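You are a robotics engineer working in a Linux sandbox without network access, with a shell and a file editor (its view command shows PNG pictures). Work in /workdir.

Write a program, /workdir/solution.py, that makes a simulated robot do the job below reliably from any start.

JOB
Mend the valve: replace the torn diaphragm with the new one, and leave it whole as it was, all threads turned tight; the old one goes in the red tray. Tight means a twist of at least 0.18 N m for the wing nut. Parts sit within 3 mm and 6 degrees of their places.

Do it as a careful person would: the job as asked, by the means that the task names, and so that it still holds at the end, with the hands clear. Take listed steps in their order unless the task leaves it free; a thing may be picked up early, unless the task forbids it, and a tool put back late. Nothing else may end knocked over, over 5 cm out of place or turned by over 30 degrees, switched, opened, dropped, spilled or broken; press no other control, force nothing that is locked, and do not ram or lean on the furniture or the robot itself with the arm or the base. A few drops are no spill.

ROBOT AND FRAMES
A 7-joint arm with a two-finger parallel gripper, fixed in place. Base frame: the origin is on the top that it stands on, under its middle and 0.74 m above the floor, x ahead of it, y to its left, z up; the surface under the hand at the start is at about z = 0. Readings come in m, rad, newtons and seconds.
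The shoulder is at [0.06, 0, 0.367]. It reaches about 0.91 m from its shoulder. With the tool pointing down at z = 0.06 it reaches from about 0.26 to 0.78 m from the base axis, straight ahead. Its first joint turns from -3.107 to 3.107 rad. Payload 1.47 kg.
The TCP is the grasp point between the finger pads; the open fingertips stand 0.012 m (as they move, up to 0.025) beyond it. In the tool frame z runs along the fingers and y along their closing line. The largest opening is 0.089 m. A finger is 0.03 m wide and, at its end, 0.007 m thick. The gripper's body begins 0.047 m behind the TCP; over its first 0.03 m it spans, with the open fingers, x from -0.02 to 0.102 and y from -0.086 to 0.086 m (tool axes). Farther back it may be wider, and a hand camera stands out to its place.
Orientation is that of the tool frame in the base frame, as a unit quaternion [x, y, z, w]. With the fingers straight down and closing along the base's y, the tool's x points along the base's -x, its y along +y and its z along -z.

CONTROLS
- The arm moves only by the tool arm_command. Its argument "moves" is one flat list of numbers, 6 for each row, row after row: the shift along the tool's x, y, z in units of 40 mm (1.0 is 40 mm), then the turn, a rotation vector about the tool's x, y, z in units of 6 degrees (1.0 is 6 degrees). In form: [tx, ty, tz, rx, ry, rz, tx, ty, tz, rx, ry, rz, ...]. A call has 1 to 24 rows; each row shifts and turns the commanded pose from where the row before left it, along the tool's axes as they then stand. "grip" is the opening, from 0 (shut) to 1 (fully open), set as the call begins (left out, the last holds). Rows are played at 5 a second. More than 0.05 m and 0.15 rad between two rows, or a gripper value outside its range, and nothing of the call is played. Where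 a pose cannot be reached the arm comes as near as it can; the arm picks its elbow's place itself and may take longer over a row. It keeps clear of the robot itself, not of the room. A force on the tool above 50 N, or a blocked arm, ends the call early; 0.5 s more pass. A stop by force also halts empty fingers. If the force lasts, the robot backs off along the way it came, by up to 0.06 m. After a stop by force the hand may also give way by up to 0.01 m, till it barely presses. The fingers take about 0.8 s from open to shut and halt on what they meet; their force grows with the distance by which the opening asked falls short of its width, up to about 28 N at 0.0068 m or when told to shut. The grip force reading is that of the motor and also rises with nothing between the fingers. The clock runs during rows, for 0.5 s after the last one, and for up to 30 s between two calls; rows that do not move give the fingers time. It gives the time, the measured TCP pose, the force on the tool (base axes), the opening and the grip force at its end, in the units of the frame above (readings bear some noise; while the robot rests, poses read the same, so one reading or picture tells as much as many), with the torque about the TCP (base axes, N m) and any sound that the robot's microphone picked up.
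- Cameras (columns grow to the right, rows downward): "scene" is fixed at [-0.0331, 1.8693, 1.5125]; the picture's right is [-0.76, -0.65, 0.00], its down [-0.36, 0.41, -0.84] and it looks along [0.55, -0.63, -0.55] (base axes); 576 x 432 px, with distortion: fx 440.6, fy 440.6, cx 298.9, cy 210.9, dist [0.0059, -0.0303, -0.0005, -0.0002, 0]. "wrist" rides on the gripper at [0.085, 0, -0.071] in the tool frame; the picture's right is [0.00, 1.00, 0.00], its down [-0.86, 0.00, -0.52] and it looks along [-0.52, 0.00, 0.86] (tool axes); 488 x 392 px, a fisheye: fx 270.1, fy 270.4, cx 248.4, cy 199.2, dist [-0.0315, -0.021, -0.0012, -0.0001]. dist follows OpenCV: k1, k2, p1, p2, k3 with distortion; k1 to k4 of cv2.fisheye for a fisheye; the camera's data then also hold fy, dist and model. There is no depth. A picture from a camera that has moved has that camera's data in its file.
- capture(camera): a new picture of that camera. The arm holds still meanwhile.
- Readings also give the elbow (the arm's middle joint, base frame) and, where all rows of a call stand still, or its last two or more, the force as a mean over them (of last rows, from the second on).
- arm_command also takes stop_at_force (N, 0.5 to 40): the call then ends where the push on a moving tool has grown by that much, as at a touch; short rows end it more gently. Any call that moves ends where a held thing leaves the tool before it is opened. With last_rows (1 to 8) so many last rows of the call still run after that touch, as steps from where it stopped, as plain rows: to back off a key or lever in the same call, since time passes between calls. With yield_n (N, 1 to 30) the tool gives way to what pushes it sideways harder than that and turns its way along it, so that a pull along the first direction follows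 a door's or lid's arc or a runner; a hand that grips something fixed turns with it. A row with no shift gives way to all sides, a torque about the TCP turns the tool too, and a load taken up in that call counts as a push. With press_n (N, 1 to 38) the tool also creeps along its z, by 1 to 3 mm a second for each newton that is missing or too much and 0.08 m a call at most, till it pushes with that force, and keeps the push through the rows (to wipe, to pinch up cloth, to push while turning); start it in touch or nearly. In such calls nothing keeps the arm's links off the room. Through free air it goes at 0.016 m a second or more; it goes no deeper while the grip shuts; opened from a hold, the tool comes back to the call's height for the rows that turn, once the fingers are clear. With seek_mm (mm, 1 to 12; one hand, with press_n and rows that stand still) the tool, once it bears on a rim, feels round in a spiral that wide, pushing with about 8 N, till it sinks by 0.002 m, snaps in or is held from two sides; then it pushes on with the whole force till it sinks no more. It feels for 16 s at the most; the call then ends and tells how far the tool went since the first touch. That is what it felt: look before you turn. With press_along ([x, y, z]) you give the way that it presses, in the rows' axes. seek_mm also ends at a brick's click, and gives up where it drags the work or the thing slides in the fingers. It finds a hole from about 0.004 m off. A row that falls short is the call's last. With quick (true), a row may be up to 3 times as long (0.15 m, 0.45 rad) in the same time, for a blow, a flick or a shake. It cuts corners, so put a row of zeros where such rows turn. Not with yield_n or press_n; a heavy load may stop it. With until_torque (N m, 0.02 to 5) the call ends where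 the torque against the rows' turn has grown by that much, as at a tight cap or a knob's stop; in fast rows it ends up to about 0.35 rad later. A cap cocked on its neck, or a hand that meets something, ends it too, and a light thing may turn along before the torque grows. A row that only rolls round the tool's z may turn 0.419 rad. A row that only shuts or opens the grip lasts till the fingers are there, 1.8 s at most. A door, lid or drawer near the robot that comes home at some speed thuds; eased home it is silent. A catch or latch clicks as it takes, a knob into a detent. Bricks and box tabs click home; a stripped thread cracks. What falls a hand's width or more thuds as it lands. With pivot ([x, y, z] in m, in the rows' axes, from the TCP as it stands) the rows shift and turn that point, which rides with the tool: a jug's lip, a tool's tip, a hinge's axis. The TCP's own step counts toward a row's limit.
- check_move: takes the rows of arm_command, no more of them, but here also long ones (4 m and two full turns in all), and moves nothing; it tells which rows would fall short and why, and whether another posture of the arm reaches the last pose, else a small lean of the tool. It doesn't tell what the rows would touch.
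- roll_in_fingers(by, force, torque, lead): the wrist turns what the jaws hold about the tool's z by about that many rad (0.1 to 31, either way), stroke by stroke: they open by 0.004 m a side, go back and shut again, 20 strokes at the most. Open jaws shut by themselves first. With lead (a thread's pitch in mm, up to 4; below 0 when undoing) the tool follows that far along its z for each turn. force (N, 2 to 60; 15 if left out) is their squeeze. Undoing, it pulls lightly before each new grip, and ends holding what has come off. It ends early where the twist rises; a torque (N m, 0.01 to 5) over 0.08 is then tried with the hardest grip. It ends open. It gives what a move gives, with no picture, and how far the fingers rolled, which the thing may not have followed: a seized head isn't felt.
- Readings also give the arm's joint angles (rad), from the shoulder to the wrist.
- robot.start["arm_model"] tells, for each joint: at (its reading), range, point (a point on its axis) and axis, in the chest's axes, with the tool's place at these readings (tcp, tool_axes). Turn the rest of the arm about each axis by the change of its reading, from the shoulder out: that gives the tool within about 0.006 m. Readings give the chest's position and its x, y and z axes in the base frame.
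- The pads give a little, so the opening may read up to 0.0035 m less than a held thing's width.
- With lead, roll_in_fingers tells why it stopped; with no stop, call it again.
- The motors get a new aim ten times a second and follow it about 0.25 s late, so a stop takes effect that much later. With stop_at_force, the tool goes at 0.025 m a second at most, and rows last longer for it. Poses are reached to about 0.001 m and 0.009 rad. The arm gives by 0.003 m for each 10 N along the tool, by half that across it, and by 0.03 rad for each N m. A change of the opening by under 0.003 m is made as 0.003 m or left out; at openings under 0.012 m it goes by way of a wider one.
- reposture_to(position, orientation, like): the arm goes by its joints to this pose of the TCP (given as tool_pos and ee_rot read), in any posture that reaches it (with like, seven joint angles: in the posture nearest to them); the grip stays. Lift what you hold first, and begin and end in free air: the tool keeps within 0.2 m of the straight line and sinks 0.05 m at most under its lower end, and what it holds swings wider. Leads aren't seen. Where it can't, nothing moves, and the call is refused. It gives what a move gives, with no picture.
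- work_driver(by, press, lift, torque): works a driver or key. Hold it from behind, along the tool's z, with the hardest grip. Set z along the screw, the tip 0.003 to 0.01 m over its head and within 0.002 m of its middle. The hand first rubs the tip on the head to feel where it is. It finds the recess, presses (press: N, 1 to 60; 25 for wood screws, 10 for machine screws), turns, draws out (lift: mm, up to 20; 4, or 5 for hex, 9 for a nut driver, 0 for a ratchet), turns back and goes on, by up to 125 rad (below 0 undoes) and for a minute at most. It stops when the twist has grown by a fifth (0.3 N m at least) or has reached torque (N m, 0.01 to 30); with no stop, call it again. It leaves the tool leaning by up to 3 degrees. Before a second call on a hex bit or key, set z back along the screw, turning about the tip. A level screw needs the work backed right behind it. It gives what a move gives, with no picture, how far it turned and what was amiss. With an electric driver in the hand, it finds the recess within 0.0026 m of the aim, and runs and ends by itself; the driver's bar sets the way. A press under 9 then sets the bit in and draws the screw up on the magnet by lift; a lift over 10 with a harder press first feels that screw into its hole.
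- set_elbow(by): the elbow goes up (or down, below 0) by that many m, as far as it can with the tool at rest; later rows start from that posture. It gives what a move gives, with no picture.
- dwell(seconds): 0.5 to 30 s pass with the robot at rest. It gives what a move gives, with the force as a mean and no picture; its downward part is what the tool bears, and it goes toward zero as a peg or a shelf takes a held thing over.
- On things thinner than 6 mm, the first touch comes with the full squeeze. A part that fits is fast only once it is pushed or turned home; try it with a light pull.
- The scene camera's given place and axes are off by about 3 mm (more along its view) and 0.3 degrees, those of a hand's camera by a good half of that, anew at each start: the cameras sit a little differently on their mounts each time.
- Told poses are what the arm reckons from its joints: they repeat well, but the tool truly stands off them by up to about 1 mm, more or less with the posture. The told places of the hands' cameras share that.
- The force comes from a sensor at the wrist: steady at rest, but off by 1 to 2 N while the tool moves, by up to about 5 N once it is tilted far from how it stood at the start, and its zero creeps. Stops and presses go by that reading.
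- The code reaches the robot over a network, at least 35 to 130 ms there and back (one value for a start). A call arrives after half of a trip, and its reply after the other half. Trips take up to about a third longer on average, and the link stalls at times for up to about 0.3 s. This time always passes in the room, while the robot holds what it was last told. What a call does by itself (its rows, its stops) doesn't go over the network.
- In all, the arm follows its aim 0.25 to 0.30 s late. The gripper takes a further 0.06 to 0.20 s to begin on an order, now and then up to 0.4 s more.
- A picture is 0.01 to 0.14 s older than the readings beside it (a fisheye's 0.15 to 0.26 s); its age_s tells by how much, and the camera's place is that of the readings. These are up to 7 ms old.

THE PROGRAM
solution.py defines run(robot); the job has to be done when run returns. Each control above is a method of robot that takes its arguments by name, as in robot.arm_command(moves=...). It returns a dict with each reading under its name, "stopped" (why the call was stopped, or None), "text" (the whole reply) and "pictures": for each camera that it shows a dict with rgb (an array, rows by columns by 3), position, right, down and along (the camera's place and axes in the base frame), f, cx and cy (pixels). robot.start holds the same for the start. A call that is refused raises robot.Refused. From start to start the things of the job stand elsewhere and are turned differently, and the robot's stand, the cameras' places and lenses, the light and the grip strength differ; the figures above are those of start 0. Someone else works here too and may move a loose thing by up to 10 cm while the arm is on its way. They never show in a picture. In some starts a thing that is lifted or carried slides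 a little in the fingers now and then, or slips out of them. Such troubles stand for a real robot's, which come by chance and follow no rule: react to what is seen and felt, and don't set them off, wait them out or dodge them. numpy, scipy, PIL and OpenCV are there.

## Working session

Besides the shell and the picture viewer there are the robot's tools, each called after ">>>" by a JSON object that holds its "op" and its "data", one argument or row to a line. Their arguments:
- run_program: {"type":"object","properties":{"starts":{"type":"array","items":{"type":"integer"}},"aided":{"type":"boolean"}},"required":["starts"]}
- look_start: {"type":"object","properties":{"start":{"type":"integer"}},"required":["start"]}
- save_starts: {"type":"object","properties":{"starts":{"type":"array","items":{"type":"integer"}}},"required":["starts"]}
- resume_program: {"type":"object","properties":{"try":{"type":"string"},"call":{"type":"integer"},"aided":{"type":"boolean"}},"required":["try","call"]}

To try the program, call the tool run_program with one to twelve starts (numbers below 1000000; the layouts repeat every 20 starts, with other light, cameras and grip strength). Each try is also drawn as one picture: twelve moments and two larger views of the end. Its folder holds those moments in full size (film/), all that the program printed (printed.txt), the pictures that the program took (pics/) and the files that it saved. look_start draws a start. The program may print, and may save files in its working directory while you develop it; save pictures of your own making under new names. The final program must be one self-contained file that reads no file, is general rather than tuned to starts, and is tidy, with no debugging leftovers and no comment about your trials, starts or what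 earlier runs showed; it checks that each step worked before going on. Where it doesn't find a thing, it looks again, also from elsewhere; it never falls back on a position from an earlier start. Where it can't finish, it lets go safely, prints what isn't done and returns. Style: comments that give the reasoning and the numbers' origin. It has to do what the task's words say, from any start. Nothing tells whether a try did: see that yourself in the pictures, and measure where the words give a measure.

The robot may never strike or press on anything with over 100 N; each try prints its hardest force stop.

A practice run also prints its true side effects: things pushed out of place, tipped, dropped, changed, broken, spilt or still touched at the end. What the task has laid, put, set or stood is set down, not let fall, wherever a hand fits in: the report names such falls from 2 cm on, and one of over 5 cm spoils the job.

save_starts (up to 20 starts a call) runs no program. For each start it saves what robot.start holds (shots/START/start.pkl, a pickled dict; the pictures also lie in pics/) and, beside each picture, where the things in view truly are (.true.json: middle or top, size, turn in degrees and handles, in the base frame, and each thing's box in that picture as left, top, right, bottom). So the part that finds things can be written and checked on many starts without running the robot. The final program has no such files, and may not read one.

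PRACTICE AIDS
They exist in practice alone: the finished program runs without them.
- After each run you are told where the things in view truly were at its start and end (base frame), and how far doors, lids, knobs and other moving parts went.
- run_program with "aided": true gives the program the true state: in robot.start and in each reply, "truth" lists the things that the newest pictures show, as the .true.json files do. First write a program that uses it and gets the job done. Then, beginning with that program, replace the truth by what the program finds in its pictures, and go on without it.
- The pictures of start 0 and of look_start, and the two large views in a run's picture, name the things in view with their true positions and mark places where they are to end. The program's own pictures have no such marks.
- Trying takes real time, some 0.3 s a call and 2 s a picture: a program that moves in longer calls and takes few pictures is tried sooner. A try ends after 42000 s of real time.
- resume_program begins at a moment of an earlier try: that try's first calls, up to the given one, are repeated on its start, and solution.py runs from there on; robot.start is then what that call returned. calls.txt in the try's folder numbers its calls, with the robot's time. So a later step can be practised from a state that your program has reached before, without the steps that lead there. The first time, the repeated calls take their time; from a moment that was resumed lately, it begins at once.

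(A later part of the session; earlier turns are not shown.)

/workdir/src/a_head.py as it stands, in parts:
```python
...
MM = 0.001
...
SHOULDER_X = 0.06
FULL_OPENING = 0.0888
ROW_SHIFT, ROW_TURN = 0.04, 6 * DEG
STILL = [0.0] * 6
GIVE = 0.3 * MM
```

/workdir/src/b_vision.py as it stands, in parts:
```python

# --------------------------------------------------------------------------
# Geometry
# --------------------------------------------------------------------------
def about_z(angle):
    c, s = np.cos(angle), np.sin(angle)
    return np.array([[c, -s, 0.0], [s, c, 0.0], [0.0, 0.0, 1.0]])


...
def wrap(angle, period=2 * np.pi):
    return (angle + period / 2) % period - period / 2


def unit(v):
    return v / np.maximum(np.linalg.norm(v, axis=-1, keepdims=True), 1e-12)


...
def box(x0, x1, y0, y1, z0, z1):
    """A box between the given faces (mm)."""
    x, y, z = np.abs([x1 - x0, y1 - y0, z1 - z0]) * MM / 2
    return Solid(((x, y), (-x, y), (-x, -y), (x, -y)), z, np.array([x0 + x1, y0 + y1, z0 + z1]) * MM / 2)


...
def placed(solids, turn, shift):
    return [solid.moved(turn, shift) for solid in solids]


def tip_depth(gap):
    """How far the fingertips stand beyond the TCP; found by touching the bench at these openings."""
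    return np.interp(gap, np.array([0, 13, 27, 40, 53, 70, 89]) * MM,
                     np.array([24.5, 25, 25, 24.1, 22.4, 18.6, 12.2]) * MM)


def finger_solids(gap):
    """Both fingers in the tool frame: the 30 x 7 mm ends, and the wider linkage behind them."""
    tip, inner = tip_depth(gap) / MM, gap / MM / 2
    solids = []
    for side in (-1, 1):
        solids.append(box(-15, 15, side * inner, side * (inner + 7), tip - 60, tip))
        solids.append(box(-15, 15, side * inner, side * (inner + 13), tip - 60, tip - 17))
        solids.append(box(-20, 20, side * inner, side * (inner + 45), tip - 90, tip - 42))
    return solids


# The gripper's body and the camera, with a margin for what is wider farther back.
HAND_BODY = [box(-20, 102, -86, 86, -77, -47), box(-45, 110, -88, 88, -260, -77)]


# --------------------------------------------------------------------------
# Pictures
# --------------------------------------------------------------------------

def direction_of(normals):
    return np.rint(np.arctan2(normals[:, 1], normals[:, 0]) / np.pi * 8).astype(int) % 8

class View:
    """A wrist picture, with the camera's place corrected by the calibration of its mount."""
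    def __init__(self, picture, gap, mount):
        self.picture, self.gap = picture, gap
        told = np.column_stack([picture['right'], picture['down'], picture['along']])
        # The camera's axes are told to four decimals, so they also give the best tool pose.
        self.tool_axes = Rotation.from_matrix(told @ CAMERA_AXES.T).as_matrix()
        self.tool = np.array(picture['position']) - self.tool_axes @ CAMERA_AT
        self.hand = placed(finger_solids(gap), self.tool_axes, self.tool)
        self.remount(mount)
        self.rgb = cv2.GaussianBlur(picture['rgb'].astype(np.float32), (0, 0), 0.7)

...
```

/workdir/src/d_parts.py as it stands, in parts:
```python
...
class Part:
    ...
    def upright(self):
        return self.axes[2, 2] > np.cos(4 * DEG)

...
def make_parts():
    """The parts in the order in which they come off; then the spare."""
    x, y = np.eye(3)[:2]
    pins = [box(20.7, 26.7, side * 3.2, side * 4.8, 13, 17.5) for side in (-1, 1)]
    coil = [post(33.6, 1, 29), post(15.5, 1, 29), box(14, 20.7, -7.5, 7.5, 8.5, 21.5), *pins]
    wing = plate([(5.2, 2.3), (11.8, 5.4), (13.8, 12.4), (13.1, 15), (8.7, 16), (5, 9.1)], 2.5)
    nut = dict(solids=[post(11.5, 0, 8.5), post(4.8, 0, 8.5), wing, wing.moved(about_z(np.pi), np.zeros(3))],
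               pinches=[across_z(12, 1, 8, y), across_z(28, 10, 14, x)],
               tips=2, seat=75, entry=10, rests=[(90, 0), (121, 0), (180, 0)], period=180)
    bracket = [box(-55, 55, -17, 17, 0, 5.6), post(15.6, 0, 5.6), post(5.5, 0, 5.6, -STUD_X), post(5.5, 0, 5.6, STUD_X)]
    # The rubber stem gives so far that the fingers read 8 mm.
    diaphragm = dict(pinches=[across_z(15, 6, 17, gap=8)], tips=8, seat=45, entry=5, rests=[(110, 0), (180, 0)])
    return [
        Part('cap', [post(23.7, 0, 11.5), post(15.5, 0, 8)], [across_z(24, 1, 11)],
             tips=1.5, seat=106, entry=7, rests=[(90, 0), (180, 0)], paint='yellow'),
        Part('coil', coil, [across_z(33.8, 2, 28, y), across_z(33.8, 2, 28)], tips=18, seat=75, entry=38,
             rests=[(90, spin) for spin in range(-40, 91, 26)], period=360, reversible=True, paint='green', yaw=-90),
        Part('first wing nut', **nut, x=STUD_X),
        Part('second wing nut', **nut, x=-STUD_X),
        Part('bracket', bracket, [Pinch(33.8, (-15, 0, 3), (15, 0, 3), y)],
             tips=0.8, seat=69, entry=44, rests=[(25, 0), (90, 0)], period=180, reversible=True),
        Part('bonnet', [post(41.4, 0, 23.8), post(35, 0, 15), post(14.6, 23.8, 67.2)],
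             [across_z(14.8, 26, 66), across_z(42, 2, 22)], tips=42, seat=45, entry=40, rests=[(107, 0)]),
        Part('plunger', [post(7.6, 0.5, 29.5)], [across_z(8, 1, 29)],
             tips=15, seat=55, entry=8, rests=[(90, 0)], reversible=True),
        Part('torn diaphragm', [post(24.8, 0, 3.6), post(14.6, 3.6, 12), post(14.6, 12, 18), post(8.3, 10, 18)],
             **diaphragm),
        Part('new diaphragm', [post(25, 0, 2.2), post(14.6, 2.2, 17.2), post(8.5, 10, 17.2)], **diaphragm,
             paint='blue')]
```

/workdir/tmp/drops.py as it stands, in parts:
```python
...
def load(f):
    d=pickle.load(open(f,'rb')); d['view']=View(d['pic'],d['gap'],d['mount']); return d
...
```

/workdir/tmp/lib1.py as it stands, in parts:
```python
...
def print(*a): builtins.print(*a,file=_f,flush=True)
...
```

View /workdir/start0/pics/000_wrist.png

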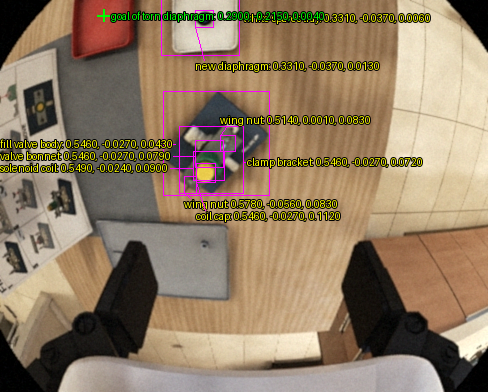

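View /workdir/start0/pics/000_scene.png

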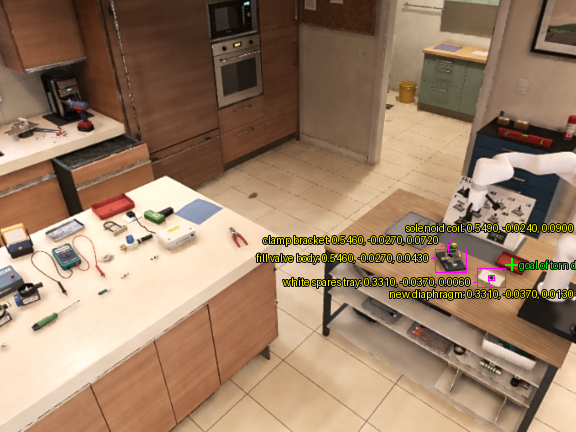

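```bash
cd /workdir && for r in 018_start0 018_start13; do echo $r; grep "stroke 1[0-9]\|stroke 1 \|pull\|tighten\|cap: " runs/$r/log.txt | cut -c1-140 | sed 's/ wing nut//' | grep -v "stroke 1[01]\|aligned\|over spot\|released\|touched"; done | head -130
```

```text
018_start0
  37.6 c24 cap: gripped | p [546.4 -27.5 132.6] yaw 49 F [-1.9, 1.5, 0.5] Mz 0.02 gap 24.0 
  39.6 c25 cap: pulled | p [546.1 -27.1 138.8] yaw 49 F [0.1, -0.2, -0.2] Mz 0.01 gap 24.0 
  40.6 c26 cap: lifted | p [546.5 -27.2 145.3] yaw 48 F [0.0, 0.1, -0.3] Mz 0.01 gap 24.0 
  61.8 c43 coil: pulled | p [546.  -28.5 124. ] yaw 48 F [-0.1, 0.0, -0.9] Mz 0.02 gap 33.9 
  91.9 c63 first: stroke 1 [-0.66  1.01 -0.7 ] | p [514.    1.9 101.7] yaw 90 F [-1.6, 2.1, 1.3] Mz -0.01 gap 11.7 
 215.8 c112 first: stroke 12 [ 0.07  0.48 -0.6 ] | p [513.9   1.5 106.2] yaw 91 F [-1.8, 1.1, 0.9] Mz -0.01 gap 11.7 
 217.2 c113 first: pull | p [513.9   1.5 106.2] yaw 90 F [-1.8, 1.5, 0.8] Mz 0.0 gap 11.7 
 218.6 c114 first: pull | p [513.9   1.5 106.2] yaw 90 F [0.5, 0.4, -3.0] Mz 0.01 gap 11.7 
 230.3 c119 first: stroke 13 [-0.09  0.57 -1.5 ] | p [513.7   1.6 105.7] yaw 90 F [0.1, -0.4, -0.1] Mz 0.02 gap 11.7 
 231.8 c120 first: pull | p [513.8   1.3 106.8] yaw 90 F [0.1, -0.2, -0.1] Mz 0.02 gap 11.7 
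 233.2 c121 first: pull | p [513.7   1.3 107.5] yaw 90 F [-0.1, -0.2, -0.3] Mz 0.03 gap 11.7 
 234.6 c122 first: pull | p [513.7   1.2 108.5] yaw 90 F [0.0, -0.1, -0.3] Mz 0.02 gap 11.7 
 235.9 c123 first: pull | p [514.5   0.7 109.7] yaw 90 F [-0.1, -0.2, -0.1] Mz 0.02 gap 11.7 
 237.5 c124 first: pulled | p [514.4   0.2 113.9] yaw 90 F [0.0, -0.2, -0.2] Mz 0.02 gap 11.7 
 266.3 c143 second: stroke 1 [ 0.3  -0.83 -0.8 ] | p [578.3 -56.4 101.6] yaw 84 F [1.9, -1.5, 0.0] Mz 0.05 gap 11.7 
 390.7 c193 second: stroke 12 [-0.22 -0.06 -1.1 ] | p [577.7 -56.  105.7] yaw 84 F [-1.3, 0.1, 2.8] Mz -0.01 gap 11.7 
 392.1 c194 second: pull | p [577.6 -56.  105.7] yaw 84 F [0.2, 0.1, 0.1] Mz 0.03 gap 11.7 
 393.5 c195 second: pull | p [577.6 -56.1 105.8] yaw 84 F [0.8, 0.2, -2.6] Mz 0.0 gap 11.7 
 394.9 c196 second: pull | p [577.6 -56.1 105.8] yaw 84 F [1.3, 0.2, -5.8] Mz 0.02 gap 11.7 
 407.3 c202 second: stroke 13 [-0.09 -0.56 -0.9 ] | p [577.7 -56.5 106.3] yaw 84 F [0.0, 0.0, 0.3] Mz 0.0 gap 11.7 
 408.7 c203 second: pull | p [577.7 -56.6 107.3] yaw 84 F [-0.1, 0.1, -0.2] Mz 0.01 gap 11.7 
 410.1 c204 second: pull | p [577.6 -56.4 108.2] yaw 84 F [-0.1, 0.2, 0.0] Mz 0.01 gap 11.7 
 411.5 c205 second: pull | p [577.6 -56.5 109.1] yaw 84 F [0.1, 0.2, 0.0] Mz 0.02 gap 11.7 
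 412.9 c206 second: pull | p [577.5 -56.3 110.1] yaw 84 F [0.1, 0.2, 0.0] Mz 0.0 gap 11.7 
 414.5 c207 second: pulled | p [577.4 -56.5 115.1] yaw 84 F [0.0, 0.4, 0.0] Mz 0.01 gap 11.7 
 442.3 c226 bracket: pulled | p [545.4 -27.3 101.2] yaw -42 F [0.0, 0.1, -0.7] Mz 0.01 gap 33.9 
 470.7 c245 bonnet: pulled | p [545.  -27.8 119. ] yaw 48 F [0.2, 0.2, -0.3] Mz 0.01 gap 14.7 
 498.2 c265 plunger: pulled | p [546.  -27.8 101.1] yaw 48 F [0.1, -0.1, -0.2] Mz 0.01 gap 8.1 
 526.8 c284 torn diaphragm: pulled | p [545.1 -28.4  83.9] yaw 48 F [0.2, -0.1, 0.0] Mz 0.01 gap 8.1 
 732.1 c415 second: stroke 1 [ 0.6 -0.1  0.5] | p [577.8 -56.3 106.2] yaw -96 F [0.8, 0.6, 0.2] Mz 0.01 gap 12.0 
 866.7 c467 second: stroke 12 [-0.39 -0.86  0.5 ] | p [577.3 -57.2 101.8] yaw -97 F [1.1, -2.6, 0.3] Mz 0.03 gap 11.7 
 877.3 c472 second: stroke 13 [-0.46  0.29 -0.  ] | p [577.3 -56.2 100.9] yaw -39 F [0.6, 0.2, 0.4] Mz -0.06 gap 11.7 
 878.7 c473 second: tighten | p [577.3 -56.2 100.9] yaw -39 F [-0.7, 0.0, 0.5] Mz 0.01 gap 11.7 
 881.1 c475 second: tighten | p [577.3 -56.2 100.9] yaw -49 F [-0.8, 0.0, 1.1] Mz 0.07 gap 11.7 
 883.5 c477 second: tighten | p [577.3 -56.2 100.9] yaw -59 F [-1.1, 0.2, 1.5] Mz 0.08 gap 12.0 
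 885.9 c479 second: tighten | p [577.3 -56.1 100.9] yaw -69 F [0.3, 0.0, 0.5] Mz 0.06 gap 12.3 
 888.3 c481 second: tighten | p [577.4 -56.2 100.9] yaw -79 F [-0.4, 0.1, 1.3] Mz -0.01 gap 12.3 
 890.6 c483 second: tighten | p [577.4 -56.2 100.8] yaw -89 F [0.0, 0.4, 1.2] Mz -0.01 gap 12.0 
 893.0 c485 second: tighten | p [577.5 -56.  100.8] yaw -99 F [0.2, 0.2, 0.5] Mz 0.06 gap 11.7 
 895.5 c487 second: tighten | p [577.5 -56.  100.8] yaw -109 F [0.0, -0.4, 0.5] Mz 0.24 gap 12.0 
 923.6 c507 first: stroke 1 [-0.5 -0.2  0.3] | p [513.6   0.6 106.7] yaw -90 F [0.0, 0.3, 0.6] Mz 0.0 gap 12.3 
1061.4 c560 first: stroke 12 [-0.12  0.29  0.4 ] | p [513.5   1.4 102.4] yaw -90 F [0.5, 0.1, 0.7] Mz -0.01 gap 11.7 
1074.6 c565 first: stroke 13 [ 0.05 -0.21  0.2 ] | p [513.7   0.9 101.8] yaw -54 F [-1.2, -0.1, 0.4] Mz -0.07 gap 11.7 
1076.0 c566 first: tighten | p [513.7   0.9 101.8] yaw -53 F [-1.6, -0.2, 1.9] Mz -0.02 gap 11.7 
1078.3 c568 first: tighten | p [513.6   0.9 101.8] yaw -63 F [-0.7, 0.0, 0.8] Mz 0.02 gap 11.7 
1080.8 c570 first: tighten | p [513.6   0.9 101.8] yaw -73 F [0.4, -0.4, 0.4] Mz 0.19 gap 11.7 
1082.9 c572 first: tighten | p [513.6   0.9 101.8] yaw -81 F [-0.6, -0.6, 1.4] Mz 0.14 gap 11.7 
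1085.3 c574 first: tighten | p [513.5   0.9 101.8] yaw -90 F [-0.4, -0.6, 1.4] Mz 0.22 gap 12.0 
1087.5 c576 first: tighten | p [513.5   0.9 101.8] yaw -94 F [0.1, -0.2, 0.9] Mz 0.19 gap 12.0 
1089.7 c578 first: tighten | p [513.5   1.  101.8] yaw -102 F [0.3, -0.2, 0.2] Mz 0.32 gap 12.0 
1128.7 c609 cap: at grip | p [416.6  56.5  26.1] yaw 69 F [0.3, -0.3, 0.5] Mz 0.01 gap 45.9 p74 true-est [-0.8   0.17  0.25] tilt 0 yaw 0
1140.3 c619 cap: lowered [0.43 0.26 4.9 ] | p [545.8 -28.2 137.1] yaw 48 F [0.0, 0.0, 0.2] Mz 0.01 gap 24.0 
1146.9 c620 cap: sought [-0.07  1.06  0.1 ] time_s: 1146.9
1150.7 c624 cap: left | p [545.  -27.1 174.9] yaw 48 F [0.0, -0.3, 0.4] Mz 0.01 gap 45.9 p77 true-est [0.31 1.16 0.25] tilt 0 yaw -0
1155.1 c626 cap: cap touch | p [545.2 -28.4 142.9] yaw 48 F [-0.1, -0.1, 0.9] Mz 0.01 gap 0.0 
1158.1 c627 cap: cap press | p [546.1 -28.6 142.3] yaw 48 F [-13.7, -0.5, 28.1] Mz 0.03 gap 0.0 
1161.8 c630 cap: cap touch | p [546.4 -28.3 142.9] yaw 48 F [-0.4, -0.4, 0.9] Mz 0.01 gap 0.0 
018_start13
  42.8 c25 cap: gripped | p [ 531.6 -249.4  132.9] yaw -65 F [-1.2, -0.3, -0.2] Mz 0.01 gap 23.9 
  44.9 c26 cap: pulled | p [ 531.4 -248.8  139.3] yaw -65 F [-0.1, 0.1, -0.2] Mz 0.0 gap 23.9 
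  45.9 c27 cap: lifted | p [ 531.5 -248.8  144.8] yaw -65 F [0.2, 0.0, -0.5] Mz -0.01 gap 23.9 
  72.6 c44 coil: pulled | p [ 531.2 -249.2  123.8] yaw -65 F [0.3, -0.3, -0.7] Mz 0.0 gap 33.8 
 103.2 c64 first: stroke 1 [-0.35  0.27 -0.1 ] | p [ 492.6 -267.5  102.3] yaw 58 F [0.9, -0.5, -0.3] Mz 0.04 gap 11.8 
 227.1 c111 first: stroke 12 [-0.24  0.05 -0.4 ] | p [ 492.6 -267.5  106.4] yaw 59 F [-0.5, 2.6, -0.1] Mz -0.03 gap 11.8 
 228.6 c112 first: pull | p [ 492.6 -267.5  106.4] yaw 59 F [-1.4, 2.3, -2.3] Mz 0.01 gap 11.8 
 230.0 c113 first: pull | p [ 492.6 -267.5  106.4] yaw 59 F [0.7, 0.0, -6.3] Mz 0.0 gap 11.8 
 243.1 c119 first: stroke 13 [-0.16 -0.39  0.1 ] | p [ 492.5 -267.8  107.3] yaw 59 F [-1.6, -0.9, -0.5] Mz 0.01 gap 11.8 
 244.7 c120 first: pull | p [ 492.4 -267.6  107.6] yaw 58 F [-1.3, -1.8, -1.0] Mz -0.01 gap 11.8 
 246.2 c121 first: pull | p [ 492.5 -267.6  108.9] yaw 58 F [-1.0, -0.6, -1.2] Mz 0.0 gap 11.8 
 247.6 c122 first: pull | p [ 492.5 -267.3  109.6] yaw 58 F [-0.8, -0.6, -0.8] Mz 0.0 gap 11.8 
 249.0 c123 first: pull | p [ 492.7 -267.1  110.4] yaw 58 F [-0.5, 0.0, -1.0] Mz 0.0 gap 11.8 
 250.9 c124 first: pulled | p [ 492.8 -267.   116. ] yaw 58 F [-0.1, 0.0, -0.9] Mz -0.01 gap 11.8 
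 282.8 c147 second: stroke 1 [ 0.09 -1.    0.3 ] | p [ 569.8 -232.4  102.7] yaw 66 F [0.0, 0.0, -1.1] Mz -0.03 gap 11.8 
 412.3 c200 second: stroke 12 [-0.22 -0.16 -0.5 ] | p [ 569.9 -230.9  106.3] yaw 66 F [-0.3, 0.2, -1.1] Mz 0.01 gap 11.8 
 413.8 c201 second: pull | p [ 569.9 -230.9  106.3] yaw 66 F [0.8, 0.1, -3.6] Mz -0.02 gap 11.8 
 415.2 c202 second: pull | p [ 569.9 -230.9  106.4] yaw 66 F [1.5, -0.2, -6.3] Mz -0.01 gap 11.8 
 427.1 c207 second: stroke 13 [ 0.13 -0.3  -0.9 ] | p [ 570.2 -231.   106.3] yaw 66 F [-0.1, 0.3, -0.9] Mz 0.0 gap 11.8 
 428.6 c208 second: pull | p [ 570.1 -230.8  107.2] yaw 66 F [0.3, 0.2, -0.9] Mz 0.0 gap 11.8 
 430.0 c209 second: pull | p [ 570.3 -231.   108.3] yaw 66 F [0.1, 0.5, -1.1] Mz 0.0 gap 11.8 
 431.5 c210 second: pull | p [ 570.2 -230.8  109.2] yaw 66 F [-0.6, 0.5, -1.1] Mz -0.01 gap 11.8 
 432.9 c211 second: pull | p [ 570.  -230.7  109.8] yaw 66 F [-0.2, 0.5, -0.9] Mz 0.0 gap 11.8 
 434.6 c212 second: pulled | p [ 570.1 -230.8  114.4] yaw 66 F [-0.1, 0.3, -0.9] Mz 0.0 gap 11.8 
 466.6 c235 bracket: pulled | p [ 530.5 -249.1  101.1] yaw 25 F [-0.1, 0.4, -1.6] Mz 0.0 gap 33.8 
 495.3 c253 bonnet: pulled | p [ 531.8 -249.8  117.8] yaw -65 F [-0.3, 0.3, -1.1] Mz 0.01 gap 14.8 
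 522.3 c271 plunger: pulled | p [ 531.2 -248.9  100.3] yaw -65 F [-0.3, 0.4, -1.0] Mz 0.0 gap 8.0 
 551.1 c290 torn diaphragm: pulled | p [ 530.7 -249.2   85.4] yaw -65 F [-0.3, -0.6, -1.0] Mz -0.02 gap 8.0 
 718.1 c413 second: stroke 1 [-0.4  0.   0.3] | p [ 570.1 -229.8  106.7] yaw -114 F [-1.7, -1.9, -3.0] Mz 0.03 gap 11.8 
 858.6 c469 second: stroke 12 [-0.09 -0.19  0.5 ] | p [ 570.  -230.5  102.5] yaw -115 F [-1.8, -1.9, -0.6] Mz -0.02 gap 11.8 
 866.4 c473 second: stroke 13 [-0.08  0.12  1.3 ] | p [ 569.9 -230.3  102.9] yaw 13 F [-1.7, 0.0, -0.3] Mz -0.03 gap 11.8 
 867.9 c474 second: tighten | p [ 569.9 -230.3  102.9] yaw 13 F [-0.5, -0.3, -0.4] Mz 0.03 gap 11.8 
 870.4 c476 second: tighten | p [ 569.9 -230.4  102.8] yaw 3 F [-0.5, -0.7, -0.7] Mz 0.03 gap 11.8 
 872.9 c478 second: tighten | p [ 570.  -230.4  102.8] yaw -7 F [-0.6, 0.0, 0.0] Mz 0.1 gap 11.8 
 875.4 c480 second: tighten | p [ 570.  -230.4  102.8] yaw -17 F [0.7, -0.5, -0.4] Mz 0.17 gap 12.2 
 877.9 c482 second: tighten | p [ 570.  -230.4  102.8] yaw -27 F [-0.5, -0.6, 1.0] Mz 0.2 gap 12.2 
 880.2 c484 second: tighten | p [ 570.  -230.4  102.8] yaw -33 F [-1.4, -0.6, 0.6] Mz 0.23 gap 12.2 
 882.5 c486 second: tighten | p [ 570.  -230.4  102.8] yaw -36 F [0.3, -0.6, -0.2] Mz 0.23 gap 12.2 
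 884.8 c488 second: tighten | p [ 570.  -230.5  102.8] yaw -39 F [0.5, -0.8, 0.1] Mz 0.29 gap 12.5 
 918.0 c510 first: stroke 1 [0.  0.  0.1] | p [ 492.3 -267.3  106.5] yaw -122 F [-0.1, -0.2, -0.5] Mz 0.02 gap 12.5 
1055.8 c563 first: stroke 12 [-0.68 -0.38  0.7 ] | p [ 491.7 -267.6  102.7] yaw -122 F [-1.8, -1.3, 0.9] Mz -0.01 gap 11.8 
1064.1 c567 first: stroke 13 [0.13 0.2  0.7 ] | p [ 492.4 -267.1  102.3] yaw 16 F [-0.6, 1.1, 0.1] Mz -0.1 gap 11.8 
1065.5 c568 first: tighten | p [ 492.4 -267.1  102.3] yaw 17 F [0.8, -0.1, -0.3] Mz -0.05 gap 11.8 
1068.1 c570 first: tighten | p [ 492.4 -267.2  102.3] yaw 7 F [1.1, -0.3, -0.1] Mz 0.09 gap 11.8 
1070.6 c572 first: tighten | p [ 492.5 -267.2  102.3] yaw -4 F [0.2, -0.4, 0.3] Mz 0.05 gap 11.8 
1073.1 c574 first: tighten | p [ 492.5 -267.3  102.3] yaw -13 F [0.6, 0.1, -0.5] Mz 0.17 gap 12.2 
1075.7 c576 first: tighten | p [ 492.5 -267.4  102.3] yaw -23 F [1.2, -0.3, -0.1] Mz 0.21 gap 12.2 
1078.0 c578 first: tighten | p [ 492.6 -267.5  102.2] yaw -28 F [-1.5, -0.2, 1.7] Mz 0.22 gap 12.2 
1080.3 c580 first: tighten | p [ 492.6 -267.5  102.2] yaw -32 F [-0.5, -0.1, -0.1] Mz 0.26 gap 12.2 
1125.6 c614 cap: at grip | p [415.9  47.5  26.2] yaw 53 F [0.3, 0.3, -0.3] Mz 0.0 gap 46.0 p70 true-est [0.11 0.64 0.25] tilt 0 yaw 0
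1141.7 c626 cap: lowered [ 0.24 -0.38  4.6 ] | p [ 531. -249.  137.] yaw -65 F [0.2, -0.8, -0.7] Mz 0.0 gap 23.9 
1148.4 c627 cap: sought [ 1.04 -0.88  1.2 ] time_s: 1148.4
1152.4 c631 cap: left | p [ 532.2 -249.3  176. ] yaw -65 F [0.1, -0.2, -0.7] Mz -0.01 gap 46.0 p73 true-est [ 1.43 -1.5   1.25] tilt 0 yaw 1
1156.4 c633 cap: cap touch | p [ 530.3 -248.6  143.4] yaw -65 F [-0.1, -0.1, 0.6] Mz 0.0 gap 0.0 
1159.4 c634 cap: cap press | p [ 530.8 -248.8  141.8] yaw -65 F [-14.8, 7.0, 30.4] Mz 0.01 gap 0.0 
1163.5 c637 cap: cap touch | p [ 531.1 -248.9  142.2] yaw -65 F [0.0, 0.0, 0.7] Mz 0.0 gap 0.0 
```

```bash
cd /workdir && python3 - <<'E'
import json,glob,numpy as np
for s in range(20):
    T={}
    for f in glob.glob(f'shots/{s}/**/*.true.json',recursive=True):
        d=json.load(open(f)); d=d if isinstance(d,list) else d.get('things',d)
        for t in d: T[t['name']]=t
    if s==0:
        for n,t in T.items(): print(n,{k:v for k,v in t.items() if k not in('name','box')})
    o=[]
    for k in ('valve body','new dia','red','white','work','leaf'):
        for n,t in T.items():
            if k in n and 'centre' in t:
                c=t['centre']; o.append('%s %.2f %.2f r%.2f y%.0f'%(k[:5],c[0],c[1],np.hypot(c[0]-.06,c[1]),t.get('yaw',0))); break
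    print(s,' | '.join(o))
E
```

```text
fill valve body {'centre': [0.546, -0.027, 0.043], 'size': [0.15, 0.11, 0.085], 'yaw': 138.0, 'tilt': 0, 'foot_top_z': [0.0, 0.085]}
new diaphragm {'centre': [0.331, -0.037, 0.013], 'size': [0.026, 0.026, 0.018], 'yaw': 180.0, 'tilt': 0, 'foot_top_z': [0.004, 0.022]}
valve bonnet {'centre': [0.546, -0.027, 0.079], 'size': [0.042, 0.042, 0.068], 'yaw': 138.0, 'tilt': 0, 'foot_top_z': [0.045, 0.113]}
clamp bracket {'centre': [0.546, -0.027, 0.072], 'size': [0.11, 0.034, 0.006], 'yaw': 138.0, 'tilt': 0, 'foot_top_z': [0.069, 0.075]}
solenoid coil {'centre': [0.549, -0.024, 0.09], 'size': [0.034, 0.044, 0.03], 'yaw': 138.0, 'tilt': 0, 'foot_top_z': [0.075, 0.105]}
wing nut {'centre': [0.514, 0.001, 0.083], 'size': [0.028, 0.012, 0.016], 'yaw': 138.0, 'tilt': 0, 'foot_top_z': [0.075, 0.091]}
coil cap {'centre': [0.546, -0.027, 0.112], 'size': [0.024, 0.024, 0.012], 'yaw': 138.0, 'tilt': 0, 'foot_top_z': [0.106, 0.118]}
scrap {'top': [0.29, -0.215, 0.004], 'size': [0.134, 0.114], 'yaw': 180.0}
white spares tray {'centre': [0.331, -0.037, 0.006], 'size': [0.11, 0.1, 0.012], 'yaw': 180.0, 'tilt': 0, 'foot_top_z': [0.0, 0.012]}
0 valve 0.55 -0.03 r0.49 y138 | new d 0.33 -0.04 r0.27 y180 | white 0.33 -0.04 r0.27 y180
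1 valve 0.39 -0.12 r0.35 y-175 | new d 0.22 -0.11 r0.20 y-150 | white 0.22 -0.11 r0.20 y-150
2 valve 0.43 -0.01 r0.38 y-173 | new d 0.28 0.00 r0.22 y178 | white 0.28 0.00 r0.22 y178
3 valve 0.45 -0.11 r0.40 y142 | new d 0.22 -0.13 r0.21 y-147 | red 0.19 -0.31 r0.34 y180 | white 0.22 -0.13 r0.21 y-147 | work 0.70 -0.25 r0.68 y-179 | leaf 0.46 -0.53 r0.67 y176
4 valve 0.46 -0.11 r0.41 y142 | new d 0.28 -0.03 r0.22 y-168 | white 0.28 -0.03 r0.22 y-168
5 valve 0.41 -0.13 r0.38 y131 | new d 0.22 -0.07 r0.17 y154 | white 0.22 -0.07 r0.17 y154 | work 0.68 -0.21 r0.65 y180
6 valve 0.52 -0.08 r0.47 y139 | new d 0.33 -0.14 r0.31 y172 | red 0.29 -0.32 r0.39 y180 | white 0.33 -0.14 r0.31 y172
7 valve 0.35 -0.06 r0.30 y-121 | new d 0.19 -0.08 r0.15 y175 | white 0.19 -0.08 r0.15 y175 | work 0.63 -0.21 r0.61 y180
8 valve 0.50 -0.13 r0.46 y165 | new d 0.33 -0.17 r0.32 y164 | red 0.29 -0.32 r0.39 y180 | white 0.33 -0.17 r0.32 y164 | leaf 0.55 -0.53 r0.72 y178
9 valve 0.53 -0.23 r0.53 y151 | new d 0.34 -0.18 r0.34 y-175 | white 0.34 -0.18 r0.34 y-175
10 valve 0.52 -0.20 r0.50 y-158 | new d 0.34 -0.16 r0.32 y-157 | white 0.34 -0.16 r0.32 y-157
11 valve 0.51 -0.16 r0.48 y169 | new d 0.35 -0.07 r0.30 y-177 | white 0.35 -0.07 r0.30 y-177
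12 valve 0.46 -0.14 r0.43 y151 | new d 0.29 -0.14 r0.27 y-175 | red 0.24 -0.32 r0.36 y180 | white 0.29 -0.14 r0.27 y-175
13 valve 0.53 -0.25 r0.53 y-155 | new d 0.32 -0.14 r0.30 y-148 | white 0.32 -0.14 r0.30 y-148
14 valve 0.36 -0.15 r0.34 y130 | new d 0.18 -0.13 r0.17 y165 | white 0.18 -0.13 r0.17 y165 | work 0.65 -0.21 r0.63 y-180
15 valve 0.49 -0.00 r0.43 y-136 | new d 0.32 -0.04 r0.26 y-179 | red 0.29 -0.21 r0.31 y-180 | white 0.32 -0.04 r0.26 y-179 | leaf 0.56 -0.43 r0.66 y180
16 valve 0.39 -0.25 r0.41 y145 | new d 0.22 -0.13 r0.20 y178 | white 0.22 -0.13 r0.20 y178
17 valve 0.50 -0.04 r0.44 y-168 | new d 0.31 -0.07 r0.26 y-171 | white 0.31 -0.07 r0.26 y-171
18 valve 0.36 -0.14 r0.33 y-166 | new d 0.19 -0.15 r0.20 y-162 | red 0.14 -0.32 r0.33 y180 | white 0.19 -0.15 r0.20 y-162 | leaf 0.42 -0.54 r0.64 y-180
19 valve 0.50 -0.22 r0.49 y178 | new d 0.33 -0.11 r0.30 y-172 | white 0.33 -0.11 r0.30 y-172
```

```bash
cd /workdir && python3 - <<'E'
import pickle
d=pickle.load(open('shots/0/start.pkl','rb')); print(d.keys()); print(d['text'][:600])
E
grep -h -i "sound\|heard" runs/0*/*.txt | head -5; grep -h "   !" runs/018*/log.txt runs/019*/log.txt runs/020*/log.txt | cut -c11-200 | sed 's/row [0-9]*/row N/' | sed 's/^[ 0-9.]*//' | sort | uniq -c; cat tmp/dev.py tmp/drops.py tmp/t6.py tmp/x_lean.py; cat runs/019_start13/log.txt | cut -c1-250 | head -30
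```

```text
dict_keys(['stopped', 'text', 'time_s', 'tool_pos', 'ee_rot', 'force', 'moment', 'finger_gap', 'grip_force', 'joint angles', 'elbow', 'chest position', 'chest axes', 'pictures', 'arm_model'])
time_s: 0.0
tool_pos: [0.4789, 0.0305, 0.3619]
ee_rot: [0.0, 1.0, 0.0, 0.0]
force: [0.2, -0.1, 0.0]
moment: [0.02, 0.02, 0.0]
finger_gap: 0.0888
grip_force: 0.0
joint angles: [1.518, -0.654, -1.162, 2.101, -0.607, 1.377, -2.562]
elbow: [0.1, -0.1637, 0.6121]
chest position: [0.0001, 0.0001, 0.367]
chest axes: [[1.0, -0.0002, 0.0], [0.0002, 1.0, 0.0], [0.0, 0.0, 1.0]]
heard: snap | p [ 449.6 -111.   142.2] yaw 52 F [-11.0, 2.5, 29.9] Mz 0.02 gap 0.0 
     12 None ['pop']
      1 None ['snap']
     18 None ['thud']
      1 None ['thud, thud']
      1 stopped in row N: it sank and bears again, or is held from two sides; the commanded pose is now the measured one ['snap']
      2 stopped in row N: it sank and bears again, or is held from two sides; the commanded pose is now the measured one []
      1 stopped in row N: the arm was blocked (arm near the robot's body); the commanded pose is now the measured one []
      1 stopped in row N: the held thing left the tool; the commanded pose is now the measured one ['thud']
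      3 stopped in row N: the held thing left the tool; the commanded pose is now the measured one []
      4 stopped in row N: the torque grew by the amount asked; the commanded pose is now the measured one []
import pickle,glob,sys
exec(''.join(open(f).read() for f in sorted(glob.glob('/workdir/src/*.py'))))
np.set_printoptions(precision=3,suppress=True,linewidth=200)
from scipy.optimize import least_squares
def draw(v,pts,sc=3,crop=None,col=(0,255,0),im=None):
    if im is None: im=cv2.resize(v.picture['rgb'][:,:,::-1].copy(),None,fx=sc,fy=sc,interpolation=cv2.INTER_CUBIC)
    for u in v.project(pts):
        cv2.circle(im,tuple(np.round((u+0.5)*sc-0.5).astype(int)),1,col,-1)
    return im
def tile(ims,cols,f):
    ims=list(ims)
    while len(ims)%cols: ims.append(ims[0]*0)
    cv2.imwrite(f,np.vstack([np.hstack(ims[i:i+cols]) for i in range(0,len(ims),cols)]))
exec(open('/workdir/tmp/dev.py').read())
import re
TN={'cap':'coil cap','coil':'solenoid coil','bracket':'clamp bracket','bonnet':'valve bonnet'}
def load(f):
    d=pickle.load(open(f,'rb')); d['view']=View(d['pic'],d['gap'],d['mount']); return d
def cases():
    out=[]
    for r in sorted(glob.glob('/workdir/runs/020_*')):
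        seen=set(); first=None
        for l in open(r+'/log.txt'):
            m=re.match(r'DROP p(\d+) (.*) at',l)
            if not m or m[1] in seen: continue
            seen.add(m[1]); n=int(m[1]); name=m[2]
            ds=[load(f'{r}/p{k:03d}.pkl') for k in (n-2,n-1,n)]
            nm=TN.get(name,'wing nut' if 'nut' in name else name)
            ts=[t for t in ds[-1]['truth'] if nm in t['name'] and not('nut' in nm and t['centre'][2]>.07)]
            if name=='second wing nut': ts=sorted(ts,key=lambda t:-np.linalg.norm(np.array(t['centre'])-first))
            if name=='first wing nut': first=np.array(ts[0]['centre'])
            if ts[0]['centre'][2]>0: out.append(dict(run=r,n=n,name=name,ds=ds,t=ts[0]))
    return out
def crop(v,m,half,S=250,shape=None,txt=''):
    dist=np.linalg.norm(m-v.eye); u=v.project(m); r=half*MM/dist*270
    M=np.array([[S/2/r,0,S/2-u[0]*S/2/r],[0,S/2/r,S/2-u[1]*S/2/r]])
    im=cv2.warpAffine((255*(v.picture['rgb'][:,:,::-1]/255.)**0.75).astype(np.uint8),M,(S,S),flags=cv2.INTER_CUBIC)
    if shape is not None:
        for q in v.project(v.edges(shape,spacing=1.5*MM)[0]): cv2.circle(im,tuple(np.round(M@[*q,1]).astype(int)),1,(0,255,0),-1)
    cv2.putText(im,txt,(2,12),0,.4,(255,255,255)); return im
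exec(open('/workdir/tmp/drops.py').read())
known=pickle.load(open('/workdir/tmp/known.pk','rb'))
def scene_of(c):
    d=c['ds'][-1]; sc=Scene(); sc.position,sc.axes=d['valve']; sc.bare=bench_map([load(c['run']+'/p00%d.pkl'%k)['view'] for k in (1,2)],'wood')
    for n,p in d['parts'].items():
        P=sc.parts[n]; P.where={'bench':'loose'}.get(p['where'],p['where']); P.position,P.axes,P.seat_yaw=p['position'],p['axes'],p['seat_yaw']
    for (r,n),pose in known.items():
        if r==c['run'] and n!=c['name'] and sc.parts[n].where=='lost': sc.parts[n].where='loose'; sc.parts[n].position,sc.parts[n].axes=pose
    return sc
if __name__=='__main__':
  ims=[]
  for c in cases():
    if (c['run'].split('start')[1],c['name'][:5]) not in [('13','first'),('16','first'),('5','secon'),('9','secon'),('16','plung')]: continue
    sc=scene_of(c); part=sc.parts[c['name']]; views=[x['view'] for x in c['ds']]; m=np.array(c['t']['centre'])
    heights,att=sc.heights(part),part.attitudes(part.rests)
    guesses=[part.resting(at_height(mi,l),a) for mi in tiles_round(part.position,0.12) for l in sc.levels_at(heights,mi) for a in att]
    P=[p for p in likely_poses(views,part.solids,guesses,sc.all_but(part),400) if sc.possible(part,*p,sc.all_but(part))]
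    ranks=[i for i,(p,a) in enumerate(P) if np.linalg.norm(p+a[:,2]*part.height/2-m)<.005]
    print(c['run'][-7:],c['name'],len(guesses),ranks[:8],[round(sc.rate(views,part,*P[i],np.eye(6)[[0,1,2,5]])[0]) for i in ranks[:8]])
    ims+=[crop(v,m,40,260) for v in views]
    if 'plung' in c['name']:
        sc.search_part(views,part,tiles_round(part.position,0.12)); ims+=[crop(v,part.middle,40,260,part.shape) for v in views]
  tile(ims,6,'tmp/a.png')
def _run(robot):
    job=Handler(robot); job.survey(); arm=job.arm; sc=job.scene
    spot=sc.parts['bracket'].spot; log('valve',sc.position,'spot',spot, {n:p.spot for n,p in sc.parts.items()})
    spot=np.array([0.56,0.12,0]); yaw=bearing(spot)+35*DEG
    for gap in (24*MM,):
      for lean in (0,-10,-20,-28,-33,-38,15,30,45,55,62,68):
        axes=pointing_down(yaw,lean*DEG)
        low=max(0,15*MM*abs(np.sin(lean*DEG)))
        tcp=spot+UP*low-25*MM*axes[:,2]
        ok=arm.reaches((tcp+0.04*UP,axes),(tcp,axes))
        log('lean',lean,ok)
        try:
            job.travel(tcp+0.035*UP,axes,opening=gap)
        except Trouble as e: log(e); continue
        f0=arm.rest(4).copy(); m0=np.array(arm.now['moment'])
        t=job.lower(tcp-0.012*UP,3.0,1.0*MM)
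        arm.move(arm.aim-1.0*MM*UP,free=False); f=arm.rest(4)-f0; m=np.array(arm.now['moment'])-m0
        log(lean,t,'dz',(arm.position[2]-tcp[2])*1000,'tcp z',arm.position[2]*1000,'F',f,'lever',np.cross(f,m)/(f@f)@about_z(yaw)*1000,'q',np.array(arm.now['joint_angles']) if 'joint_angles' in arm.now else list(arm.now))
        job.look()
        job.go(arm.position+0.04*UP)
valve [ 0.53 -0.25  0.  ] spot [ 0.5  -0.06  0.  ] {'cap': array([0.42, 0.05, 0.  ]), 'coil': array([0.58, 0.04, 0.  ]), 'first wing nut': array([ 0.38, -0.02,  0.  ]), 'second wing nut': array([0.49, 0.06, 0.  ]), 'bracket': array([ 0.5 , -0.06,  0.
lean 0 True
0 True dz -0.20000000000000226 tcp z 24.8 F [-1.1 -0.4  2.9] lever [  4.81 -16.09   4.81] q ['stopped', 'text', 'time_s', 'tool_pos', 'ee_rot', 'force', 'mean force', 'moment', 'finger_gap', 'grip_force', 'joint angles', 'elbow', "joints allow a turn
lean -10 True
-10 True dz -0.12491649030916055 tcp z 27.099999999999998 F [-1.  -0.2  2.1] lever [-23.18   5.71 -10.64] q ['stopped', 'text', 'time_s', 'tool_pos', 'ee_rot', 'force', 'mean force', 'moment', 'finger_gap', 'grip_force', 'joint angles', 'elbow', "joi
lean -20 True
-20 True dz 0.17738233046725796 tcp z 28.8 F [-1.1 -0.3  2.5] lever [-8.52  1.83 -3.71] q ['stopped', 'text', 'time_s', 'tool_pos', 'ee_rot', 'force', 'mean force', 'moment', 'finger_gap', 'grip_force', 'joint angles', 'elbow', "joints allow a turn a
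lean -28 True
-28 True dz -0.11576326326153547 tcp z 29.0 F [0.2 0.5 3.6] lever [ 1.76  2.57 -0.38] q ['stopped', 'text', 'time_s', 'tool_pos', 'ee_rot', 'force', 'mean force', 'moment', 'finger_gap', 'grip_force', 'joint angles', 'elbow', "joints allow a turn abo
lean -33 True
-33 True dz -0.03634972386101082 tcp z 29.1 F [-0.1 -0.4  3.2] lever [ 3.73 18.69  1.54] q ['stopped', 'text', 'time_s', 'tool_pos', 'ee_rot', 'force', 'mean force', 'moment', 'finger_gap', 'grip_force', 'joint angles', 'elbow', "joints allow a turn 
lean -38 True
-38 True dz -0.03519097005292779 tcp z 28.9 F [-0.9 -0.2  3.3] lever [ -8.66 -11.42  -0.09] q ['stopped', 'text', 'time_s', 'tool_pos', 'ee_rot', 'force', 'mean force', 'moment', 'finger_gap', 'grip_force', 'joint angles', 'elbow', "joints allow a tu
lean 15 True
15 True dz -0.2304313337645192 tcp z 27.799999999999997 F [-0.5 -0.4  2.8] lever [-15.19  24.11  -4.36] q ['stopped', 'text', 'time_s', 'tool_pos', 'ee_rot', 'force', 'mean force', 'moment', 'finger_gap', 'grip_force', 'joint angles', 'elbow', "joint
lean 30 True
30 True dz -0.4506350946109697 tcp z 28.7 F [ 0.7 -1.1  2.2] lever [11.91 10.54  7.95] q ['stopped', 'text', 'time_s', 'tool_pos', 'ee_rot', 'force', 'mean force', 'moment', 'finger_gap', 'grip_force', 'joint angles', 'elbow', "joints allow a turn ab
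lean 45 True
45 True dz -0.4842712474618996 tcp z 27.799999999999997 F [-0.1 -0.5  2.3] lever [11.39 19.22  4.32] q ['stopped', 'text', 'time_s', 'tool_pos', 'ee_rot', 'force', 'mean force', 'moment', 'finger_gap', 'grip_force', 'joint angles', 'elbow', "joints a
lean 55 True
55 True dz -0.22669157311102847 tcp z 26.4 F [-0.1 -0.5  2.9] lever [-1.94 17.69  1.27] q ['stopped', 'text', 'time_s', 'tool_pos', 'ee_rot', 'force', 'mean force', 'moment', 'finger_gap', 'grip_force', 'joint angles', 'elbow', "joints allow a turn a
lean 62 True
62 True dz -0.28100296253117524 tcp z 24.7 F [-0.3 -0.5  2.2] lever [51.1   8.09 13.71] q ['stopped', 'text', 'time_s', 'tool_pos', 'ee_rot', 'force', 'mean force', 'moment', 'finger_gap', 'grip_force', 'joint angles', 'elbow', "joints allow a turn a
lean 68 True
68 True dz -0.3729226538996058 tcp z 22.9 F [-0.2 -0.4  2.5] lever [23.2   0.45  4.03] q ['stopped', 'text', 'time_s', 'tool_pos', 'ee_rot', 'force', 'mean force', 'moment', 'finger_gap', 'grip_force', 'joint angles', 'elbow', "joints allow a turn ab
END
```

```bash
cd /workdir && python3 - <<'E'
import re
s=open('src/b_vision.py').read()
a=s.index('def tip_depth(gap):'); b=s.index('# --------------------------------------------------------------------------\n# Pictures')
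s=s[:a]+'''def tip_depth(gap):
    """How far the fingertips stand beyond the TCP; found by touching the bench at these openings."""
    return np.interp(gap, np.array([0, 13, 27, 40, 53, 70, 89]) * MM,
                     np.array([24.5, 25, 25, 24.1, 22.4, 18.6, 12.2]) * MM)


def finger_boxes(gap):
    """Faces of both fingers in the tool frame (mm): the 30 x 7 mm ends, and the wider linkage behind them."""
    tip, inner = tip_depth(gap) / MM, gap / MM / 2
    sections = [(15, 7, tip - 17, tip), (15, 13, tip - 42, tip - 17), (20, 45, tip - 90, tip - 42)]
    return [(-half, half, *sorted([side * inner, side * (inner + thickness)]), back, front)
            for half, thickness, back, front in sections for side in (-1, 1)]


def hand_boxes(gap):
    """The fingers, the gripper's body, and the camera and wrist with a margin for what is wider farther back."""
    return np.array([*finger_boxes(gap), (-20, 102, -86, 86, -77, -47), (-45, 110, -88, 88, -260, -77)]) * MM


def hand_points(gap, spacing=12 * MM):
    """Points that fill the hand."""
    grids = [np.meshgrid(*(np.linspace(low, high, int((high - low) / spacing) + 2) for low, high in faces.reshape(3, 2)))
             for faces in hand_boxes(gap)]
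    return np.vstack([np.stack(grid, -1).reshape(-1, 3) for grid in grids])


'''+s[b:]
s=s.replace("self.hand = placed(finger_solids(gap), self.tool_axes, self.tool)","self.hand = placed([box(*faces) for faces in finger_boxes(gap)], self.tool_axes, self.tool)")
open('src/b_vision.py','w').write(s)
E
cat > src/c_arm.py <<'E'


# --------------------------------------------------------------------------
# The arm
# --------------------------------------------------------------------------

class Trouble(Exception):
    """A step that did not work."""


def leaned(axes, lean):
    """Tool axes turned about the closing line; a lean above 0 tips the fingers towards the camera's side."""
    return axes @ Rotation.from_rotvec([0, lean, 0]).as_matrix()


def pointing_down(yaw, lean=0.0):
    """Tool axes with the camera's side towards yaw."""
    return leaned(about_z(yaw) @ np.diag([1.0, -1.0, -1.0]), lean)


def yaw_of(axes):
    return np.arctan2(axes[1, 0], axes[0, 0])


def angle_between(axes, other):
    return Rotation.from_matrix(axes.T @ other).magnitude()


def bearing(point):
    """Direction of a point from the shoulder."""
    return np.arctan2(point[1], point[0] - SHOULDER_X)


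def reach_of(point):
    return np.hypot(point[..., 0] - SHOULDER_X, point[..., 1])


def roll_of(position, axes):
    """How far the last joint is from the middle of its range of +-175 degrees."""
    return wrap(yaw_of(axes) - bearing(position))


def at_height(point, z):
    return np.array([point[0], point[1], z], float)


def level_distance(point, other):
    return np.hypot(point[..., 0] - other[0], point[..., 1] - other[1])


def poses_between(start, start_axes, end, end_axes, step, turn):
    """Poses along a straight line, both ends included, rolling the way that keeps the last joint in its range."""
    roll = bearing(end) + roll_of(end, end_axes) - bearing(start) - roll_of(start, start_axes)
    tilt = Rotation.from_matrix((about_z(roll) @ start_axes).T @ end_axes).as_rotvec()
    count = max(1, int(np.ceil(max(np.linalg.norm(end - start) / step, (abs(roll) + np.linalg.norm(tilt)) / turn))))
    return [(start + (end - start) * t, about_z(roll * t) @ start_axes @ Rotation.from_rotvec(tilt * t).as_matrix())
            for t in np.linspace(0, 1, count + 1)]


def rows_through(poses, step, turn):
    stages = [poses[0]] + [pose for a, b in zip(poses, poses[1:]) for pose in poses_between(*a, *b, step, turn)[1:]]
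    return [[*(a.T @ (end - start) / ROW_SHIFT), *(Rotation.from_matrix(a.T @ b).as_rotvec() / ROW_TURN)]
            for (start, a), (end, b) in zip(stages, stages[1:])]


class Arm:
    """Turns poses in the base frame into rows. Rows count from the commanded pose, which the
    robot doesn't tell, so it is tracked here and pulled towards the measured one in free air."""

    def __init__(self, robot):
        self.robot, self.now = robot, robot.start
        self.aim, self.aim_axes = self.position, self.axes
        self.mount = np.zeros(6)
        self.sounds = ''

    @property
    def position(self):
        return np.array(self.now['tool_pos'], float)

    @property
    def axes(self):
        return Rotation.from_quat(self.now['ee_rot']).as_matrix()

    @property
    def force(self):
        return np.array(self.now.get('mean force', self.now['force']), float)

    @property
    def twist(self):
        """The torque about the vertical; above 0 it resists a clockwise turn."""
        return self.now['moment'][2]

    @property
    def gap(self):
        return self.now['finger_gap']

    def call(self, control, **arguments):
        try:
            reply = getattr(self.robot, control)(**arguments)
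        except self.robot.Refused as refusal:
            raise Trouble(f'the robot refused a call: {refusal}')
        self.sounds += str(reply.get('heard', ''))
        return reply

    def play(self, rows, opening=None, **options):
        if opening is not None:
            options['grip'] = float(np.clip(opening / FULL_OPENING, 0, 1))
        self.now = self.call('arm_command', moves=np.ravel(rows).tolist(), **options)
        return self.now['stopped']

    def rest(self, rows=3, opening=None):
        """Stand still, to let the fingers move or to get the force as a mean."""
        self.play([STILL] * rows, opening)
        return self.force

    def resync(self):
        self.aim, self.aim_axes = self.position, self.axes

    def press(self, force, rows=2, **options):
        """Push down with that force. The commanded pose ends deeper than the tool by what the arm gives."""
        self.play([STILL] * rows, press_n=force, **options)
        self.resync()
        self.aim[2] -= self.now['force'][2] * GIVE

    def move(self, position, axes=None, via=(), step=30 * MM, turn=0.14, free=True, after=0, **options):
        """Go in straight lines, then stand still for so many rows. Returns why the robot stopped short, or None."""
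        position = np.array(position, float)
        axes = self.aim_axes if axes is None else axes
        start, start_axes = self.aim, self.aim_axes
        rows = rows_through([(start, start_axes), *via, (position, axes)], step, turn) + [STILL] * after
        self.aim, self.aim_axes = position, axes
        for part in np.array_split(np.array(rows, float), -(-len(rows) // 24)):
            stopped = self.play(part, **options)
            if stopped:
                # After a touch the commanded pose lies on the row's line, as far as the tool got.
                way = unit(position - start)
                self.aim = start + way * (way @ (self.position - start))
                if via or 'line' not in stopped or angle_between(axes, start_axes) > 0.02:
                    self.resync()
                return stopped
        if free:
            # Poses scatter by up to 1 mm and 0.009 rad; more than that is a drift of the tracked pose.
            miss = self.position - self.aim
            twist = Rotation.from_matrix(self.aim_axes.T @ self.axes).as_rotvec()
            self.aim = self.aim + miss * (1.0 if np.linalg.norm(miss) > 1.8 * MM else 0.3)
            self.aim_axes = self.aim_axes @ Rotation.from_rotvec(
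                twist * (1.0 if np.linalg.norm(twist) > 0.012 else 0.3)).as_matrix()
        return None

    def settle(self, position, axes, within):
        """Step on until the measured place is that near, sideways, to the wanted one."""
        for _ in range(4):
            if level_distance(self.position, position) < within and abs(self.position[2] - position[2]) < 0.8 * MM:
                break
            self.aim = self.aim + 0.6 * (self.position - self.aim)
            self.move(position, axes, free=False, after=1)

    def reaches(self, *poses):
        """Whether straight lines through these poses are in reach from here."""
        rows = rows_through([(self.aim, self.aim_axes), *poses], step=0.15, turn=0.8)
        return 'every row is in reach' in self.call('check_move', moves=np.ravel(rows).tolist())['text']

    def reposture(self, position, axes):
        """Go by the joints into the elbow-up posture, in which the arm's plane is upright."""
        self.now = self.call('reposture_to', position=position.tolist(),
                             orientation=Rotation.from_matrix(axes).as_quat().tolist(),
                             like=[float(bearing(position)), 0.2, 0.0, 2.2, 0.0, 0.7, -float(roll_of(position, axes))])
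        self.aim, self.aim_axes = position, axes

    def look(self):
        self.now = {**self.now, **self.call('capture', camera='wrist')}
        return View(self.now['pictures']['wrist'], self.gap, self.mount)
E
grep -h "joints allow" runs/01*/log.txt runs/01*/printed.txt | cut -c1-700 | head -3; tail -5 runs/019_start13/log.txt | cut -c1-900; ls runs/018_start7; grep -n "" runs/018_start7/calls.txt | tail -8 | cut -c1-300
```

```text
joints allow a turn about the tool's z of: [4.363, -2.618]
0 True dz -0.20000000000000226 tcp z 24.8 F [-1.1 -0.4  2.9] lever [  4.81 -16.09   4.81] q ['stopped', 'text', 'time_s', 'tool_pos', 'ee_rot', 'force', 'mean force', 'moment', 'finger_gap', 'grip_force', 'joint angles', 'elbow', "joints allow a turn about the tool's z of", 'chest position', 'chest axes', 'pictures']
-10 True dz -0.12491649030916055 tcp z 27.099999999999998 F [-1.  -0.2  2.1] lever [-23.18   5.71 -10.64] q ['stopped', 'text', 'time_s', 'tool_pos', 'ee_rot', 'force', 'mean force', 'moment', 'finger_gap', 'grip_force', 'joint angles', 'elbow', "joints allow a turn about the tool's z of", 'chest position', 'chest axes', 'pictures']
lean 62 True
62 True dz -0.28100296253117524 tcp z 24.7 F [-0.3 -0.5  2.2] lever [51.1   8.09 13.71] q ['stopped', 'text', 'time_s', 'tool_pos', 'ee_rot', 'force', 'mean force', 'moment', 'finger_gap', 'grip_force', 'joint angles', 'elbow', "joints allow a turn about the tool's z of", 'chest position', 'chest axes', 'pictures']
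lean 68 True
68 True dz -0.3729226538996058 tcp z 22.9 F [-0.2 -0.4  2.5] lever [23.2   0.45  4.03] q ['stopped', 'text', 'time_s', 'tool_pos', 'ee_rot', 'force', 'mean force', 'moment', 'finger_gap', 'grip_force', 'joint angles', 'elbow', "joints allow a turn about the tool's z of", 'chest position', 'chest axes', 'pictures']
END
calls.txt
film
film.png
log.txt
p001.pkl
p002.pkl
p003.pkl
p004.pkl
p005.pkl
p006.pkl
p007.pkl
p008.pkl
p009.pkl
pics
printed.txt
solution.py
21:21 33.6 s capture
22:22 34.6 s arm_command
23:23 36.2 s arm_command
24:24 38.4 s arm_command
25:25 40.4 s arm_command
26:26 41.4 s arm_command
27:27 42.1 s arm_command
28:28 44.6 s arm_command
```

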